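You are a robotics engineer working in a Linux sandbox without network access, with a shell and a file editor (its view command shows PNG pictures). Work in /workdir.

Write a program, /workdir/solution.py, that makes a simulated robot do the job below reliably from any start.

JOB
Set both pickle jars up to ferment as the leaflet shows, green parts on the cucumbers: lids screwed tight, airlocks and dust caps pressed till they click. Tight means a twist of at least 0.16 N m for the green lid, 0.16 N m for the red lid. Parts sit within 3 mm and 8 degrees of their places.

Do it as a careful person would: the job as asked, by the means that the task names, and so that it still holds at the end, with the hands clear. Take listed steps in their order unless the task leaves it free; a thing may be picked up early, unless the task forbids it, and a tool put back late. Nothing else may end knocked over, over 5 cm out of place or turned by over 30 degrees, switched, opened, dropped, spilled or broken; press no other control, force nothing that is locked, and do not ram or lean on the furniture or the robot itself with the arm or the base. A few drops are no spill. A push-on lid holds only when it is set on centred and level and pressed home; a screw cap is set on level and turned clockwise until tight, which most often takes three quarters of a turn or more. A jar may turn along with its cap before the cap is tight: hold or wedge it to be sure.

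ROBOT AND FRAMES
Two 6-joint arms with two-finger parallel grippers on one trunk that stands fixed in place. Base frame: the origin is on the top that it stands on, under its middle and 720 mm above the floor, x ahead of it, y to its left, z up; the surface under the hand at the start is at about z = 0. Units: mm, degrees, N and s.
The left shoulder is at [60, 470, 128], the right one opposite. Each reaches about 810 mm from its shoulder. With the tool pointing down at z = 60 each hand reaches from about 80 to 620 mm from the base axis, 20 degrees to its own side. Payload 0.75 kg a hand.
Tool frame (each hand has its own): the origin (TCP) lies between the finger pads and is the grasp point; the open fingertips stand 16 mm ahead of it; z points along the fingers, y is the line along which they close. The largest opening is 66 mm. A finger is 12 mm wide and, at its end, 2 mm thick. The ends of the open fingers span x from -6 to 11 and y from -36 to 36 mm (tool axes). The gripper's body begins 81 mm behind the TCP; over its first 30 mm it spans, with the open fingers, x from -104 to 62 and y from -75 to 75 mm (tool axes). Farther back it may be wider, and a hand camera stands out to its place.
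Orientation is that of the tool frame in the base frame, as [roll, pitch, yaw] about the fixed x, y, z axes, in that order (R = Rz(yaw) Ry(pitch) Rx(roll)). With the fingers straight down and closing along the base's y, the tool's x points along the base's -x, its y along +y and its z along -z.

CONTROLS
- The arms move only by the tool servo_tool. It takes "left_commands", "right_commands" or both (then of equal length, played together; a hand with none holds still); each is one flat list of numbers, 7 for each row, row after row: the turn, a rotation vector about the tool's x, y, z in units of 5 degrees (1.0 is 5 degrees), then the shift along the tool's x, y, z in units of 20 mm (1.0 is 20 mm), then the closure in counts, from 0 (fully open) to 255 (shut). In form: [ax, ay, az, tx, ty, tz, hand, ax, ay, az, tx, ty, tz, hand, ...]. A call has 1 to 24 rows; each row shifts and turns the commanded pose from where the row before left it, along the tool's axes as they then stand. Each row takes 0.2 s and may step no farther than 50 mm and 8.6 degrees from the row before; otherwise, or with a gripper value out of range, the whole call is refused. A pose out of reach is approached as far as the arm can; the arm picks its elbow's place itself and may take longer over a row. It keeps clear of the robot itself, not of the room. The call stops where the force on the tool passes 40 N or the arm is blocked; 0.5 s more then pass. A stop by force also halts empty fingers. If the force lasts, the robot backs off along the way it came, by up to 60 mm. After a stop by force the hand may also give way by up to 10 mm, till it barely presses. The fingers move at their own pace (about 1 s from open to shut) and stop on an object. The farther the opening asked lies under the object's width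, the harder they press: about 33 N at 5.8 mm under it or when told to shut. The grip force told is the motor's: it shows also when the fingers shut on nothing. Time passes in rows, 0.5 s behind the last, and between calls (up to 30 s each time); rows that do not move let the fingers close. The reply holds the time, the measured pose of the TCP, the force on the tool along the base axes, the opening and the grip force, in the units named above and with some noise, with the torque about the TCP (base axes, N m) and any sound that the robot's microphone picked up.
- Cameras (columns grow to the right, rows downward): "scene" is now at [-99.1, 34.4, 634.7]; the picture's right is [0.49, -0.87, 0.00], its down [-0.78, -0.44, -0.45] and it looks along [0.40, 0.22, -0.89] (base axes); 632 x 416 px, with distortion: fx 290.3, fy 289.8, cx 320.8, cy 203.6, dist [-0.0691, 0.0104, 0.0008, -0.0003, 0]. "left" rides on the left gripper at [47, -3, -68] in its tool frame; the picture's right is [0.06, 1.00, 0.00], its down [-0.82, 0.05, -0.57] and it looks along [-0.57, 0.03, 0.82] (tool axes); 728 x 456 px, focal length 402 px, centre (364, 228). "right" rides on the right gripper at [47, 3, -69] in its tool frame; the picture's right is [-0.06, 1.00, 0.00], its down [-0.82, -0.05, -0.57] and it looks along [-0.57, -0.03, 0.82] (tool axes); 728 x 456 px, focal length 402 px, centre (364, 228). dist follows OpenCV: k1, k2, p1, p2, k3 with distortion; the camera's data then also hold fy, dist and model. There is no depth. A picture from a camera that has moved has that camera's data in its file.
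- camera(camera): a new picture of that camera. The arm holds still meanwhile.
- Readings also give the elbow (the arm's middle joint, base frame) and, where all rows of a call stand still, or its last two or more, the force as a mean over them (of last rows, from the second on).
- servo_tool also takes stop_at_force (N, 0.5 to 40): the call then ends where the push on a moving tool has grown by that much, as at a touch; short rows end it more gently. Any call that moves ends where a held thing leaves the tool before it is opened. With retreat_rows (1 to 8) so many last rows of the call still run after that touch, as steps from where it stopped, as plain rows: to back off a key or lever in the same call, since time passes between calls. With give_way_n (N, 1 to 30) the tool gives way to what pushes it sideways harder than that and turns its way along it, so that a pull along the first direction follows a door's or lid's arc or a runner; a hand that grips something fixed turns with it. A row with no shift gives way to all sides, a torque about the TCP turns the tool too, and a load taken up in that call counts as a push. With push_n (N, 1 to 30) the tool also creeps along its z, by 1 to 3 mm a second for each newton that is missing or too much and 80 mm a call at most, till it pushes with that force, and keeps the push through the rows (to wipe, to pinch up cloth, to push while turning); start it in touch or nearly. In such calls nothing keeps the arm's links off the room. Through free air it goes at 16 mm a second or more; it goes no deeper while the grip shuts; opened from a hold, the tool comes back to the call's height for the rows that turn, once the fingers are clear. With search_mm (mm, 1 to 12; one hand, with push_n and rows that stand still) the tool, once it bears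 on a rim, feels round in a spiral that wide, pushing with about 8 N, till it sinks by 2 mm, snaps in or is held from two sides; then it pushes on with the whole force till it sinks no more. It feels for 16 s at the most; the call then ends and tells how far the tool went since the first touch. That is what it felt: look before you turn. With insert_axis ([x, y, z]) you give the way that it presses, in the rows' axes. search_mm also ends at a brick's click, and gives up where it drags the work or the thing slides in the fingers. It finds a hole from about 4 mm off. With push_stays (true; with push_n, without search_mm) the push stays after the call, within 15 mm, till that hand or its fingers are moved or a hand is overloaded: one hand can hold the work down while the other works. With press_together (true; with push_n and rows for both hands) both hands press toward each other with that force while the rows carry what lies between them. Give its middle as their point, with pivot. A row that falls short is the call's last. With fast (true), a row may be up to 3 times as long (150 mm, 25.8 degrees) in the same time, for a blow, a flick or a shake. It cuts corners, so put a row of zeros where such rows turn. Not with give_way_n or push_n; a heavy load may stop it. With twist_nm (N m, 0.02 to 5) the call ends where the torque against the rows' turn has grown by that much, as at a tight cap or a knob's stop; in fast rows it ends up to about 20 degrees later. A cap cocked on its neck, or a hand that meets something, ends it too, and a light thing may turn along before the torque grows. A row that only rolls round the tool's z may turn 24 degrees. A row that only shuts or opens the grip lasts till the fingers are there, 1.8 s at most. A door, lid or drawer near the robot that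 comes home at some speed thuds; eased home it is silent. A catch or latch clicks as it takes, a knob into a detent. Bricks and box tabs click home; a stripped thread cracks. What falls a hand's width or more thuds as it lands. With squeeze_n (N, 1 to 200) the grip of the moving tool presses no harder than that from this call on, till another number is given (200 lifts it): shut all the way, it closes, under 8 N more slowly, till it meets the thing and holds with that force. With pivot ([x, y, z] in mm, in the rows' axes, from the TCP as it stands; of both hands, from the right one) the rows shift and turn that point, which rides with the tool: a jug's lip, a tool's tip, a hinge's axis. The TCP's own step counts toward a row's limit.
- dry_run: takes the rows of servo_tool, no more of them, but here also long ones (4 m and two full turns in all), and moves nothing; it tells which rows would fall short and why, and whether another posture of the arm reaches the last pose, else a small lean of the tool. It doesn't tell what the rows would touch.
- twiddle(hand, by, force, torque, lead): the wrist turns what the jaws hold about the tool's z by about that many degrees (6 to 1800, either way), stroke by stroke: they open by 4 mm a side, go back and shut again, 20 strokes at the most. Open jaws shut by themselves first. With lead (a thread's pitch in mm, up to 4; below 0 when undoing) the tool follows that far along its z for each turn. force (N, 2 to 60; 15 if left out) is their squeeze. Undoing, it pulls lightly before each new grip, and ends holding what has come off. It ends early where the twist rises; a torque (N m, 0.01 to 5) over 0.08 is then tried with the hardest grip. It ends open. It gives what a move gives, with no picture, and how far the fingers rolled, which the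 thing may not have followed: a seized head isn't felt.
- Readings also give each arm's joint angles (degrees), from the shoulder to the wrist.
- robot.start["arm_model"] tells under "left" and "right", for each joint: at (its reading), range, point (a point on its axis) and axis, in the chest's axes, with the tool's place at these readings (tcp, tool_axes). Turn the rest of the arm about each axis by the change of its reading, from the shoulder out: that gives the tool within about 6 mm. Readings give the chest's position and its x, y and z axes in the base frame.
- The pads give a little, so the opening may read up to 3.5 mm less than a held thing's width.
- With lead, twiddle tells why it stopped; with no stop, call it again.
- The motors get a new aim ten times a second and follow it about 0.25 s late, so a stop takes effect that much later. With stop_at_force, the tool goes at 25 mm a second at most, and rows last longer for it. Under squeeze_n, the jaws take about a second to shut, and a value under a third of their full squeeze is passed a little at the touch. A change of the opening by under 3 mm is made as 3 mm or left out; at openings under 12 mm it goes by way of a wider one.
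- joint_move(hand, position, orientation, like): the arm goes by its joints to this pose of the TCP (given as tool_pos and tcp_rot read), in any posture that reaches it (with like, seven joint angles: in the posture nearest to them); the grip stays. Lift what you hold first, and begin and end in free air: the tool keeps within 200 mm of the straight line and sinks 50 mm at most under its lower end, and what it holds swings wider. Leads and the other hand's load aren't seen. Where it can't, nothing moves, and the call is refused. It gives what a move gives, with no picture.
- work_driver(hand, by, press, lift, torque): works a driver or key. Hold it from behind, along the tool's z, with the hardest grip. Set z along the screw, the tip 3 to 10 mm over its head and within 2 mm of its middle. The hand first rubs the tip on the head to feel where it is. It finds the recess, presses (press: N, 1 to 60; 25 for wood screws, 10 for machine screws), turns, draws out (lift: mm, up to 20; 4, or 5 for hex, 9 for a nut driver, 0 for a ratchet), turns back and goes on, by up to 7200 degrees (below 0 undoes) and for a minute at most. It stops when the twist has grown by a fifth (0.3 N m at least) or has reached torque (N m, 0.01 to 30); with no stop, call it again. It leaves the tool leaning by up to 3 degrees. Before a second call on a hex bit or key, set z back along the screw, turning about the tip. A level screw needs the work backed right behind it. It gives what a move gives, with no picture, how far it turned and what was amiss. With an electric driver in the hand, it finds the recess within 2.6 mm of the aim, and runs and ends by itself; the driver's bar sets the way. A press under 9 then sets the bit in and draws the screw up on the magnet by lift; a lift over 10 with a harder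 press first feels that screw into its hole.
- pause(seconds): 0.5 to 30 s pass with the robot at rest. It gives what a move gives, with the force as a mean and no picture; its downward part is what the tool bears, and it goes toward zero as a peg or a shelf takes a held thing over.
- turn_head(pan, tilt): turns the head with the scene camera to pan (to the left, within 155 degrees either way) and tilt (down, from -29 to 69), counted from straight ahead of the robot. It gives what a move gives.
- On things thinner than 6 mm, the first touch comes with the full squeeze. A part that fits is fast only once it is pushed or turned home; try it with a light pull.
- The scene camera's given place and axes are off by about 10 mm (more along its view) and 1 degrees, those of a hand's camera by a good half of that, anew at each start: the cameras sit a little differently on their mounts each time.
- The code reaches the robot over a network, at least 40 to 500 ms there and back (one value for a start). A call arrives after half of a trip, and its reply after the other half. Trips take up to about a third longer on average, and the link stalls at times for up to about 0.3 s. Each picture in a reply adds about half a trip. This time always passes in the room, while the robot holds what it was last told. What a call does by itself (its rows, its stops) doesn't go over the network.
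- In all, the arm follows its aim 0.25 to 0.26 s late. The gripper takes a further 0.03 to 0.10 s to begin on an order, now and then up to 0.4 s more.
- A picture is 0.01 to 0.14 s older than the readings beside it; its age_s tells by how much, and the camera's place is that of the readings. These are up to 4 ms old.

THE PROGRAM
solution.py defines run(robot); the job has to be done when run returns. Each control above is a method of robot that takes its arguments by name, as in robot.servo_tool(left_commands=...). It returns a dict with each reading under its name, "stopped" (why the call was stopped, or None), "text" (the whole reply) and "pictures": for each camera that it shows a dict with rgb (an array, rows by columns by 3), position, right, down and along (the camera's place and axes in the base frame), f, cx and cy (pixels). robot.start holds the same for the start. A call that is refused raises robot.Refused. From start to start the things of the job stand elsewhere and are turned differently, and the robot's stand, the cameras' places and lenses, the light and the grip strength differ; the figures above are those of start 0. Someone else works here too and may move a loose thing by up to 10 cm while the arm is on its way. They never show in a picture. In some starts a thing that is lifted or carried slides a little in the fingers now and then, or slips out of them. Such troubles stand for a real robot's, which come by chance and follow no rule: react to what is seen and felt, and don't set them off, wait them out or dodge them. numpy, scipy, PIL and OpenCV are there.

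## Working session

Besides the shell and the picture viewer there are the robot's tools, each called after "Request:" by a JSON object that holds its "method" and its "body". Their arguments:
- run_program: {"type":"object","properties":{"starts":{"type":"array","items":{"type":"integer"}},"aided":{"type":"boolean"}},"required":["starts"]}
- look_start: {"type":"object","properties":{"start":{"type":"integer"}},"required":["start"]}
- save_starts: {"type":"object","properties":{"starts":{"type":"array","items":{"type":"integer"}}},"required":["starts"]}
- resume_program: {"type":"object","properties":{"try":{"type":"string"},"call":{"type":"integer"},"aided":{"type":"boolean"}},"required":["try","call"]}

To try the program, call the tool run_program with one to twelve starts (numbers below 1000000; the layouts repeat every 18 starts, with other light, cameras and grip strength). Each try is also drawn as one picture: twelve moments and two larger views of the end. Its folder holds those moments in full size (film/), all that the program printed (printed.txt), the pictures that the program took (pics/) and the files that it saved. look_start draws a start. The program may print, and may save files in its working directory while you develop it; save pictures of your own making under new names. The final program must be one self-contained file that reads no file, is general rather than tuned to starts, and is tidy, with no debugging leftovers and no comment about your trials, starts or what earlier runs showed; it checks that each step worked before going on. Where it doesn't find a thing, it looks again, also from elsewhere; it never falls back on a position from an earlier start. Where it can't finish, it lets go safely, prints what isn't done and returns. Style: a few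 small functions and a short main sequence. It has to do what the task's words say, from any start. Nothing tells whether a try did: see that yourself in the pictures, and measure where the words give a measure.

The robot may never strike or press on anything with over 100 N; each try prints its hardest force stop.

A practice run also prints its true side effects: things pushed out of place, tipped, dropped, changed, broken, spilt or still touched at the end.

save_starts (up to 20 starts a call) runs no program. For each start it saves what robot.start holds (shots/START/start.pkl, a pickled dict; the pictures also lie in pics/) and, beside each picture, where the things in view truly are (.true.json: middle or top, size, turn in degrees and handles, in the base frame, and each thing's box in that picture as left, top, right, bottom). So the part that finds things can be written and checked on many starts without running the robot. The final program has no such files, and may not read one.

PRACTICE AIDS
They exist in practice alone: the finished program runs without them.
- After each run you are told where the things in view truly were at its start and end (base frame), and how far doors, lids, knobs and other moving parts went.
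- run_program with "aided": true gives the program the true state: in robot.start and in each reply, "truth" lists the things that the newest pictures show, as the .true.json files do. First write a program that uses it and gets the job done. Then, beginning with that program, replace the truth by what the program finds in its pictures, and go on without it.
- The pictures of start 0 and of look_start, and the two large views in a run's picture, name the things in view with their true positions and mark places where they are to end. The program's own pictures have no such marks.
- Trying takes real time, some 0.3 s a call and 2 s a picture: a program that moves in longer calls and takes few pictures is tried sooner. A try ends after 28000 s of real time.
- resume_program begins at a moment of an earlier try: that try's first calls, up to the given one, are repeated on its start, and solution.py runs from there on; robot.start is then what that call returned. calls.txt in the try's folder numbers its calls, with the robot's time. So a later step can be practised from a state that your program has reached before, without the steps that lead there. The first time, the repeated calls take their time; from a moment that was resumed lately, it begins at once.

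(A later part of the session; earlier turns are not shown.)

```bash
cd /workdir && for s in 210 211 203; do echo == $s; awk '/=== STEP/{w=($3=="green"&&$4=="lid")} w' runs/044_start$s/dbg.txt | grep "^     turn\|AT green lid\|HALF" | tail -14 | tr -s ' ' | cut -c1-80; done
```

```text
== 210
 turn 56.0 0.0 0.04 [ 0.2 -0.9 0.4] -4.2
 turn 48.0 0.02 0.06 [-0.2 -0.7 0.4] -5.15
 turn 40.0 0.05 0.09 [-0.2 -0.7 0.5] -4.67
 turn 33.0 0.09 0.13 [-0.3 -0.8 0.5] -3.95
 turn 26.0 0.13 0.17 [-0.3 -1.1 -0.7] 0.39
 turn 21.0 0.16 0.2 [ 0.5 -1.3 -0.9] 1.37
 turn 18.0 0.21 0.25 [ 0.8 -1.3 -1. ] 1.0
 turn 15.0 0.2 0.24 [ 1.1 -1.2 -1.4] 5.74
 turn 13.0 0.27 0.31 [ 1.2 -1.3 -1.4] 6.03
 turn 10.0 0.28 0.32 [ 1.2 -1.2 -1.4] 4.78
 turn 8.0 0.24 0.28 [ 1.3 -1.3 -1.5] 5.89
 turn 5.0 0.34 0.38 [ 1.1 -1.4 -1.5] 3.23
 AT green lid [332.12 251.59 114.47] 0.97
 SEAT green lid [ 0.2 0.9 0.6 0. 0. -0. ]
== 211
 turn 24.0 -0.02 0.02 [ 0.2 0.2 -2.3] 7.79
 turn 16.0 0.0 0.04 [ 0.3 0.2 -2.3] 3.63
 turn 8.0 -0.02 0.02 [ 0.4 0.2 -2.4] 2.85
 turn 0.0 0.04 0.08 [ 0.5 0.1 -2.5] 2.64
 turn -8.0 0.0 0.04 [ 0.6 0.1 -2.5] 3.07
 turn -15.0 0.09 0.13 [ 0.7 -0. -2.7] 3.12
 turn -22.0 0.18 0.22 [ 0.8 0.1 -2.9] 11.61
 turn -25.0 0.18 0.22 [ 0.9 0.2 -2.9] 11.93
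 turn -28.0 0.28 0.32 [ 1. 0.2 -3. ] 14.21
 turn -31.0 0.28 0.32 [ 1. 0.3 -3.1] 11.15
 turn -33.0 0.29 0.33 [ 1.1 0.5 -3.2] 11.29
 turn -35.0 0.28 0.32 [ 1.1 0.5 -3.2] 11.54
 AT green lid [334.81 241.41 114.34] 0.96
 SEAT green lid [ 1. -0.2 0.2 -0. 0. -0. ]
== 203
 turn 79.0 -0.04 0.0 [ 0.5 -0.6 -1.5] 0.5
 turn 71.0 -0.01 0.03 [ 0.3 -0.7 -1.6] 1.18
 turn 62.0 -0.03 0.01 [ 0.3 -0.6 -1.7] 0.79
 turn 55.0 0.01 0.05 [-0. -0.9 -1.7] 0.74
 turn 47.0 0.06 0.1 [-0. -0.7 -1.8] -0.04
 turn 40.0 0.14 0.18 [-0. -0.6 -1.9] 0.64
 turn 35.0 0.16 0.2 [ 0.1 -0.7 -1.8] 3.64
 turn 32.0 0.23 0.27 [ 0.3 -0.7 -1.9] 5.63
 turn 29.0 0.26 0.3 [ 0.4 -0.7 -2. ] 6.92
 turn 27.0 0.29 0.33 [ 0.4 -0.7 -2.1] 8.47
 turn 25.0 0.31 0.35 [ 0.4 -0.7 -2.1] 9.3
 turn 22.0 0.31 0.35 [ 0.5 -0.7 -2.1] 8.45
 AT green lid [327.72 241.65 114.27] 0.96
 SEAT green lid [ 0.1 1.1 0.2 -0. 0. 0. ]
```

```bash
cd /workdir; ls; wc dev/core.py
```

```text
dev
pics
runs
shots
solution.py
start0
 1262  8166 65991 dev/core.py
```

```bash
cd /workdir; sed -n 1,420p dev/core.py
```

```text
"""Sets both pickle jars up to ferment: jars into the stand, then weights, lids, airlocks, floats and dust caps.

The left arm does all the work. Its readings are some millimetres off, so it first calibrates its joints and its
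camera on the stand. Things are found and measured by laying their known edges on those in the pictures. Each part is
looked at before it is gripped, in the fingers and on its place; after a mishap everything is looked for afresh.
"""
from collections import namedtuple
from contextlib import suppress

import cv2
import numpy as np
from numpy.linalg import inv, norm
from scipy.spatial.transform import Rotation

# ---------------------------------------------------------------- geometry (mm, degrees, 4 x 4 poses)

def frame(shift=(0, 0, 0), turn=(0, 0, 0)):
    pose = np.eye(4)
    pose[:3, :3] = cv2.Rodrigues(np.radians(np.array(turn, float)))[0]
    pose[:3, 3] = shift
    return pose


def nudge(x):
    return frame(x[:3], x[3:6])


def wrap(angle, period=360):
    return (angle + period / 2) % period - period / 2


def from_axes(origin, axes):
    return frame(origin, Rotation.from_matrix(np.transpose(axes)).as_rotvec(degrees=True))


def turn_of(pose):
    return Rotation.from_matrix(pose[:3, :3]).as_rotvec(degrees=True)


def gap(goal, pose):
    """The shift and turn, along the base axes, that lead from pose to goal."""
    return np.r_[goal[:3, 3] - pose[:3, 3], turn_of(goal @ inv(pose))]


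def carry(pose, points):
    return np.asarray(points) @ pose[:3, :3].T + pose[:3, 3]


def raised(pose, height):
    return frame((0, 0, height)) @ pose


def tilt_of(pose):
    """Degrees between a pose's z and straight up."""
    return np.degrees(np.arccos(np.clip(pose[2, 2], -1, 1)))


def heading_of(tool):
    return np.degrees(np.arctan2(-tool[0, 1], tool[1, 1]))


def pointing(at, heading, lean=0, roll=0):
    """The tool at a point, fingers down and leaning toward the heading that its camera looks along."""
    return frame(at, (0, 0, heading)) @ frame(turn=(0, 180 - lean, 0)) @ frame(turn=(roll, 0, 0))


# ---------------------------------------------------------------- shapes: an edge is a point, a tangent and a side

NEAR, FAR = 1, -1       # an edge that shows only on the side toward the eye, or away from it

def line(a, b, count):
    along = np.subtract(b, a)
    points = a + np.linspace(0.05, 0.95, count)[:, None] * along
    return np.c_[points, np.tile(along / norm(along), (count, 1)), np.zeros(count)]


def rim(z, half, corner=None, count=60, side=0, y=0):
    """A level rectangle with round corners; without a corner radius, a circle."""
    half = np.broadcast_to(half, 2)
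    corner = half[0] if corner is None else corner
    angle = np.radians(np.arange(0.5, 361))
    outward = np.c_[np.cos(angle), np.sin(angle)]
    path = np.sign(outward) * (half - corner) + corner * outward
    length = np.r_[0, np.cumsum(norm(np.diff(path, axis=0), axis=1))]
    at = (np.arange(count) + 0.5) * length[-1] / count
    x1, y1, x2, y2 = (np.interp(at + ahead, length, path[:, k]) for ahead in (0, 0.01) for k in (0, 1))
    step, flat = np.hypot(x2 - x1, y2 - y1), np.zeros(count)
    return np.c_[x1, y1 + y, flat + z, (x2 - x1) / step, (y2 - y1) / step, flat, flat + side]


BOARD_TOP, BOARD_HALF, STAND_TOP, STAND_HALF, POCKET_Y = 12, (110, 355), 30, (46, 100), 55
TIGHT = 0.16
# The parts in the leaflet's order. Width and height at which the fingertips take one; what it goes onto; the heights on
# that of the rim, of its seat and of its home once screwed or pressed; height and radius of a face that shows its colour.
Spec = namedtuple("Spec", "width grip base entry seat home face")
PARTS = dict(jar=Spec(58, 69, "stand", 30, 10, 10, (81, 20)),
             weight=Spec(13, 13, "jar", 105.5, 80.5, 80.5, (11, 17)),
             lid=Spec(58, 3.5, "jar", 105.5, 97.5, 92, (17, 26)),
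             airlock=Spec(33, 57, "lid", 23, 14.5, 13.5, (70, 3)),
             float=Spec(21, 22, "airlock", 78, 38, 38, (34, 8)),
             cap=Spec(40, 2.5, "airlock", 78, 71, 70, (11.4, 17)))
# Shares of red, green and blue in a face's colour, beyond those in the board's.
SHADES = {"green": (-0.12, 0.13, -0.01), "red": (0.13, -0.1, -0.03), "white": (-0.04, -0.01, 0.05),
          "green jar": (0, 0.07, -0.07), "red jar": (0.04, -0.09, 0.05)}
SEARCH_ORDER = ["jar", "cap", "lid", "weight", "airlock", "float"]
TIP = np.array([2.7, 0, 15.3])      # between the fingertips, in the tool's frame
LOW_PARTS = BOARD_TOP + 35          # the hand keeps above this height, wherever the small parts may be
ARM_FOOT, SOCKET = (80, 190), (13, BOARD_TOP + 11)      # radius and top; the airlocks stand in sockets at first
LEANS = (0, 10, -10, 17, -17, 25, -25, 33, 42)                  # of the hand against the axis of a part that stands
FALLEN_LEANS = (-33, -45, -52, -60, -75, -90, 33, 52, 60, 75, 135, 140)    # ... and of one that lies or is upside down
EDGES = dict(
    board=np.r_[rim(0, BOARD_HALF, 0.1, 260)],
    stand=np.r_[rim(STAND_TOP, STAND_HALF, 0.1, 120), rim(0, STAND_HALF, 0.1, 60, NEAR),
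                rim(STAND_TOP, 30.45, 0.1, y=POCKET_Y), rim(STAND_TOP, 30.45, 0.1, y=-POCKET_Y)],
    jar=np.r_[rim(105.5, 25.6), rim(105.5, 22.5), rim(80.5, 26.2, 10.4, 80), rim(63.8, 29.2, 13, 80, NEAR),
              rim(49.9, 29.2, 13, 80, NEAR)],
    weight=np.r_[rim(11, 18.5), rim(9.6, 20.05), rim(1, 20, side=NEAR), rim(23, 6.35, count=24)],
    lid=np.r_[rim(17, 29.2, count=90), rim(23.8, 10, count=40, side=FAR), rim(17, 9.9, count=40, side=NEAR),
              rim(0, 29.2, side=NEAR)],
    airlock=np.r_[rim(78, 17.1), rim(78, 14), rim(31.5, 17.15, side=NEAR), rim(27.5, 17.1, side=NEAR)],
    float=np.r_[rim(33.6, 10.9, side=FAR), rim(0.1, 10.9, count=40, side=NEAR)],
    cap=np.r_[rim(11.4, 20.3, count=80), rim(0.3, 20.4, side=NEAR)])
# Cylinders (radius, foot, top): those whose sides show as edges, and those that a part fills.
WALLS = dict(airlock=[(17.05, 32, 78)], float=[(10.9, 1, 33)])
BULK = dict(board=[], stand=[(56, 0, STAND_TOP, y) for y in (-65, 0, 65)], jar=[(35, 0, 89), (25.5, 89, 105.5)],
            weight=[(20, 0, 11), (7, 11, 23)], lid=[(29.3, 0, 17), (10, 17, 23)], float=[(10.9, 0, 34)],
            airlock=[(4.5, 0, 28), (8.3, 11, 14), (17.1, 28, 78)], cap=[(20.4, 0, 11.4)])
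TILTS = dict(jar=[0], weight=[0], lid=[0, 180], airlock=[0, 66, 90, 180], float=[0, 90, 180], cap=[0, 180])     # at rest
SPOT = np.array([0, 0, 14])         # where a part that lies on its side shows its colour
MOUTHS = dict(lid=26.5, airlock=3, float=7.2, cap=17.3)     # radius of the opening in a part's underside
# One finger's outline as the hand camera sees it: tool x, distance from its pad's plane, tool z.
FINGER_EDGES = [((6.2, -0.06, 14.63), (-1.8, -0.12, 14.45), 12), ((-2.63, 0.16, 12), (-19.66, 4.95, -35), 30),
                ((8.35, 2.96, 13), (13.44, 13.74, -12), 30)]
FINGER_SHADOW = [(-23.3, 6, -45), (-1.8, 0, 14.5), (7.9, 0, 14.7), (8, 2.3, 14.7), (16.7, 21, -29), (18, 110, -29),
                 (-23.3, 110, -45)]


def finger_points(points, side, opening):
    return (np.array(points) + (0, opening / 2, 0)) * (1, side, 1)


def finger_edges(opening):
    return np.concatenate([line(*finger_points((a, b), side, opening), count)
                           for a, b, count in FINGER_EDGES for side in (-1, 1)])


def blocked(points, eye, cylinder, margin):
    """Which of the points an upright cylinder at the origin hides from the eye."""
    radius, foot, top, y = (*cylinder, 0)[:4]
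    ray, points = eye - points, points - (0, y, 0)
    ends = (np.array([[foot - margin], [top + margin]]) - points[:, 2]) / (ray[:, 2] + 1e-9)
    first, last = np.maximum(ends.min(0), 0), np.minimum(ends.max(0), 1)
    nearest = np.clip(-(points[:, :2] * ray[:, :2]).sum(1) / ((ray[:, :2] ** 2).sum(1) + 1e-9), first, last)
    return (first < last) & (norm(points[:, :2] + nearest[:, None] * ray[:, :2], axis=1) < radius + margin)


class Thing:
    def __init__(self, kind, colour=""):
        self.kind, self.colour, self.name, self.pose = kind, colour, f"{colour} {kind}".strip(), None

    @property
    def top(self):
        return max((size[2] for size in BULK[self.kind]), default=0)

    @property
    def radius(self):
        return max(size[0] for size in BULK[self.kind])

    @property
    def middle(self):
        return carry(self.pose, (0, 0, self.top / 2))

    def rest(self, tilt):
        """Its pose on the ground at this tilt, with its spot over the origin."""
        pose = frame(turn=(0, tilt, 0)) @ frame(-SPOT)
        return raised(pose, -min(carry(pose, (radius, 0, z))[2] for radius, *ends in BULK[self.kind] for z in ends))

    def moved(self, changes, pose):
        """A pose of it after changes about its middle, along the base axes."""
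        middle = frame(carry(pose, (0, 0, self.top / 2)))
        return middle @ changes @ inv(middle) @ pose

    def nearby(self, half, step, z=0, turn=0):
        """Poses on a grid around its own."""
        changes = grid(span(half, step), span(half, step), span(z, 1.5), span(turn, max(turn / 2, 1)))
        return self.moved(np.array([frame(shift, (0, 0, angle)) for *shift, angle in changes]), self.pose)

    def propped(self):
        """Poses that it may have with one edge on something else."""
        changes = grid(span(24, 8), span(24, 8), span(4, 2), span(4, 2), range(0, 12, 3))
        return self.moved(np.array([frame(shift, (x, y, 0)) for x, y, *shift in changes]), self.pose)

    def columns(self):
        """Upright cylinders that it stays within: x, y, radius, top."""
        slant = norm(self.pose[:2, 2])
        return [(x, y, radius, z + slant * radius) for radius, foot, top, side in ((*size, 0)[:4] for size in BULK[self.kind])
                for x, y, z in carry(self.pose, [(0, side, foot), (0, side, top)])]

    def edges(self, eye, others=(), pose=None):
        """Its edges that can be seen from the eye, in its own frame."""
        pose = self.pose if pose is None else pose
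        own_eye = carry(inv(pose), eye)
        edges, walls = EDGES[self.kind], WALLS.get(self.kind, ())
        solids = BULK[self.kind][1:] if self.kind in ("weight", "lid") else ()
        if own_eye[2] < self.top and self.kind in MOUTHS:
            walls = solids = BULK[self.kind]
            rims = [(0, MOUTHS[self.kind])] + [(z, radius) for radius, *ends in solids for z in ends]
            edges = np.concatenate([rim(z, radius, count=int(2.5 * radius)) for z, radius in rims])
        facing = np.cross(own_eye - edges[:, :3], edges[:, 3:6])[:, 2]
        edges = edges[(edges[:, 6] == 0) | (edges[:, 6] * (facing - 0.05 * abs(own_eye[2])) > 0)]
        for radius, foot, top in walls:
            for side in (-1, 1) if norm(own_eye[:2]) > 1.3 * radius else ():
                angle = np.arctan2(own_eye[1], own_eye[0]) + side * np.arccos(radius / norm(own_eye[:2]))
                x, y = radius * np.cos(angle), radius * np.sin(angle)
                edges = np.r_[edges, line((x, y, foot), (x, y, top), int(min(16, (top - foot) / 2)))]
        for cylinder in solids:
            edges = edges[~blocked(edges[:, :3], own_eye, cylinder, -0.4)]
        for other in others:
            for cylinder in BULK[other.kind] if other not in (self, None) else ():
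                points = carry(inv(other.pose) @ pose, edges[:, :3])
                edges = edges[~blocked(points, carry(inv(other.pose), eye), cylinder, 1)]
        return edges


# ---------------------------------------------------------------- pictures

class Picture:
    def __init__(self, data):
        self.rgb = data["rgb"]
        self.image = cv2.GaussianBlur(self.rgb.astype(np.float32), (0, 0), 0.8)
        self.pose = from_axes(data["position"], [data["right"], data["down"], data["along"]])
        self.focal = np.array([data["f"], data.get("fy", data["f"])])
        self.centre = np.array([data["cx"], data["cy"]]) - 0.5
        self.radial = data.get("dist", (0, 0))[:2]
        self.free = np.zeros(self.rgb.shape[:2], np.uint8)
        self.free[2:-2, 2:-2] = 1

    def pixels(self, points):
        """Where points, given in the camera's frame, show."""
        flat = np.clip(points[..., :2] / np.maximum(points[..., 2:], 1), -1.8, 1.8)
        square = (flat ** 2).sum(-1, keepdims=True)
        return self.centre + self.focal * flat * (1 + square * (self.radial[0] + square * self.radial[1]))

    def sample(self, image, pixels):
        maps = pixels.astype(np.float32).reshape(len(pixels), -1, 2)
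        values = cv2.remap(image, maps, None, cv2.INTER_LINEAR)
        return values.reshape(pixels.shape[:-1] + image.shape[2:])

    def mask_fingers(self, mount, opening):
        for side in (-1, 1):
            points = carry(inv(mount), finger_points(FINGER_SHADOW, side, opening))
            corners = (self.centre + self.focal * points[:, :2] / points[:, 2:]).astype(np.int32)
            cv2.fillPoly(self.free, [corners], 0)
            cv2.polylines(self.free, [corners], True, 0, 9)

    def project(self, edges, view):
        """Pixels and picture normals of edges; view is their frame in the camera's."""
        at = self.pixels(carry(view, edges[:, :3]))
        along = self.pixels(carry(view, edges[:, :3] + 0.1 * edges[:, 3:6])) - at
        return at, along[:, ::-1] * (1, -1) / (norm(along, axis=1, keepdims=True) + 1e-9)

    def snap(self, edges, view, reach):
        """The picture's edges within reach (pixels) of these: their pixels, normals and weights."""
        at, normal = self.project(edges, view)
        steps = np.arange(-reach - 1, reach + 1.1, 0.5)
        spots = at[:, None] + steps[:, None] * normal[:, None]
        along = 1.5 * normal[:, None, ::-1] * (1, -1)
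        colour = sum(self.sample(self.image, spots + k * along) for k in (-1, 0, 1)) / 3
        slope = norm(colour[:, 2:] - colour[:, :-2], axis=2)
        before, here, after, steps = slope[:, :-2], slope[:, 1:-1], slope[:, 2:], steps[2:-2]
        merit = ((here > before) & (here >= after)) * np.minimum(here, 25) * np.exp(-1.4 * (steps / reach) ** 2)
        merit *= self.sample(self.free, spots[:, 2:-2])
        best = np.arange(len(at)), merit.argmax(1)
        shift = steps[best[1]] + 0.25 * (before - after)[best] / np.minimum((before - 2 * here + after)[best], -1e-6)
        weight = np.clip((here[best] - 2.5) / 7, 0, 1) * (merit[best] > 0) * self.sample(self.free, at)
        return at + shift[:, None] * normal, normal, weight

    def support(self, edges, views, slack):
        """For each view, how well the picture shows an edge within slack (pixels) of each of these, 0 to 1."""
        smooth = cv2.GaussianBlur(self.image, (0, 0), 0.5 * slack)
        points = np.einsum("vij,nj->vni", views[:, :3], np.c_[edges[:, :3], np.ones(len(edges))])
        at = self.pixels(points)
        along = self.pixels(points + 0.1 * np.einsum("vij,nj->vni", views[:, :3, :3], edges[:, 3:6])) - at
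        along *= slack / (norm(along, axis=2, keepdims=True) + 1e-9)
        across, along = (norm(self.sample(smooth, at + d) - self.sample(smooth, at - d), axis=2)
                         for d in (along[..., ::-1] * (1, -1), along))
        free = self.sample(cv2.erode(self.free, np.ones((2 * int(slack) + 3,) * 2)), at)
        return np.maximum(across - along, 0) / (across + 15) * free


def fit(sights, views_of, spread, reaches=(6, 4, 3, 2, 2), start=0):
    """Finds the numbers x, zero but for their spread, at which views_of(x) lays the edges of each
    (picture, edges) sight on the picture's own. Gives them and, for each sight, the share of edges that match."""
    spread = np.array(spread, float)
    x = np.zeros(len(spread)) + start
    used = [k for k, (_, edges) in enumerate(sights) if len(edges)]

    def misses(numbers):
        views = views_of(numbers)
        return np.concatenate([((sights[k][0].pixels(carry(views[k], sights[k][1][:, :3])) - at) * normal).sum(1)
                               for k, (at, normal, _) in zip(used, snaps)])

    for reach in reaches if used else ():
        views = views_of(x)
        snaps = [sights[k][0].snap(sights[k][1], views[k], reach) for k in used]
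        miss, step = misses(x), np.zeros(len(x))
        slopes = np.stack([(misses(x + 1e-3 * unit) - miss) / 1e-3 for unit in np.eye(len(x))], 1)
        for _ in range(5):
            weight = np.concatenate([snap[2] for snap in snaps]) / (1 + (4 * (miss + slopes @ step) / reach) ** 2) ** 2
            step = -np.linalg.solve(slopes.T @ (slopes * weight[:, None]) + np.diag(spread ** -2),
                                    slopes.T @ (weight * miss) + x / spread ** 2)
        x = x + step
    return x, [matched(picture, edges, view) for (picture, edges), view in zip(sights, views_of(x))]


def matched(picture, edges, view):
    if not len(edges):
        return 0
    at = picture.project(edges, view)[0]
    found, _, weight = picture.snap(edges, view, 2)
    return ((weight > 0.05) & (norm(found - at, axis=1) < 1)).sum() / max(picture.sample(picture.free, at).sum(), 25)


def mouth_shows(part, pictures):
    """How well the opening in a part's underside shows in the pictures that face it, -0.5 to 0.5; 0 if none does."""
    views = [(picture, inv(picture.pose) @ part.pose) for picture in pictures]
    shares = [matched(picture, rim(0, MOUTHS[part.kind]), view) for picture, view in views
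              if view[:3, 2] @ view[:3, 3] > 0.25 * norm(view[:3, 3]) and part.kind in MOUTHS]
    return max(shares, default=0.5) - 0.5


def best_of(pairs):
    """Of pairs of a rating and a thing, the one rated highest."""
    return max(pairs, key=lambda pair: pair[0])


def grid(*axes):
    return np.stack(np.meshgrid(*axes, indexing="ij"), -1).reshape(-1, len(axes))


def span(half, step):
    return np.arange(-half, half + step / 2, step)


class Plan:
    """Pictures laid flat on level planes above a grid of places, to search all of these at once."""

    def __init__(self, pictures, places):
        self.pictures, self.places, self.layers = pictures, places, {}
        self.step = norm(places[1, 0, :2] - places[0, 0, :2])

    def layer(self, z):
        """At this height over each place: how the edges run (two numbers), and the shares of red, green and blue."""
        if z not in self.layers:
            total = 0
            for picture in self.pictures:
                points = carry(inv(picture.pose), self.places + (0, 0, z))
                pixels = picture.pixels(points)
                blur = 0.4 * self.step * picture.focal[0] / np.median(norm(points, axis=2))
                colour = picture.sample(cv2.GaussianBlur(picture.image, (0, 0), blur), pixels)
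                free = cv2.erode(picture.sample(picture.free, pixels), np.ones((3, 3)))
                dx, dy = np.gradient(colour, axis=(0, 1))
                power = (dx * dx + dy * dy).sum(2) + 25
                total = total + free[..., None] * np.dstack([
                    (dy * dy - dx * dx).sum(2) / power, -2 * (dx * dy).sum(2) / power,
                    (colour + 5) / (colour + 5).sum(2, keepdims=True), np.ones_like(power)])
            self.layers[z] = (total[..., :5] / (total[..., 5:] + [0.5, 0.5, 1e-6, 1e-6, 1e-6])).astype(np.float32)
        return self.layers[z]

    def outline(self, edges, pose):
        """For each place, how well the pictures show these edges of a thing that has this pose there."""
        points, tangents = carry(pose, edges[:, :3]), edges[:, 3:6] @ pose[:2, :3].T
        cells, levels = np.round(points[:, :2] / self.step).astype(int), 2 * np.round(points[:, 2] / 2)
        half, waves, score = abs(cells).max(0), (tangents @ (1, 1j)) ** 2 / (tangents ** 2).sum(), 0
        for z in set(levels):
            for k, wave in enumerate((waves.real, waves.imag)):
                kernel = np.zeros(2 * half + 1, np.float32)
                np.add.at(kernel, tuple((cells + half).T), wave * (levels == z))
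                score = score + cv2.filter2D(self.layer(z)[..., k], -1, kernel, borderType=cv2.BORDER_CONSTANT)
        return score

    def best(self, thing, turns, weight=1, rest=np.eye(4)):
        """The likeliest pose of a thing that rests like this, and its score."""
        edges = thing.edges((0, 0, 2000), pose=rest)
        scores = np.array([self.outline(edges, frame(turn=(0, 0, turn)) @ rest) * weight for turn in turns])
        k, i, j = np.unravel_index(scores.argmax(), scores.shape)
        return frame(self.places[i, j], (0, 0, turns[k])) @ rest, scores.max()

    def likeness(self, z, radius, ground, shade):
        """For each place, how well a disc at this height differs from the ground's colour by the shade, 0 to 1."""
        size = 2 * int(radius / self.step) + 1
        disc = cv2.getStructuringElement(cv2.MORPH_ELLIPSE, (size, size))
        shares = cv2.filter2D(self.layer(z)[..., 2:], -1, disc / disc.sum())
        seen = shares / (shares.sum(2, keepdims=True) + 1e-6) - ground
        return np.maximum(2 * seen @ shade / ((seen ** 2).sum(2) + norm(shade) ** 2), 0)


def patch(centre, half, step):
    x, y = span(half[0], step), span(half[1], step)
    return (centre + grid(x, y, [0])).reshape(len(x), len(y), 3)


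# ---------------------------------------------------------------- the arm

class Failed(Exception):
    """A step that did not work."""


class Arm:
    """The left arm. Poses are true ones: the readings, corrected by what its camera has found out."""
    JOINTS = [0, 1, 3, 4, 5, 6]
    STIFFNESS = np.array([6, 6, 4.5, 2.2, 2.2, 1])              # N m for a degree of lag
    FRICTION = np.array([0.17, 0.45, 0.42, 0.18, 0.2, 0.25])    # degrees of lag at which a joint slips
    REACH = 596                                                 # from the shoulder to the wrist

    def __init__(self, robot):
        self.robot = robot
        model, chest = robot.start["arm_model"]["left"], np.array(robot.start["chest position"])
        self.home, self.limits, points, axes = (np.array(model[key])[self.JOINTS] for key in ("at", "range", "point", "axis"))
        self.limits[4, 0] = 15                                  # keeps the wrist bent, and always the same way
```

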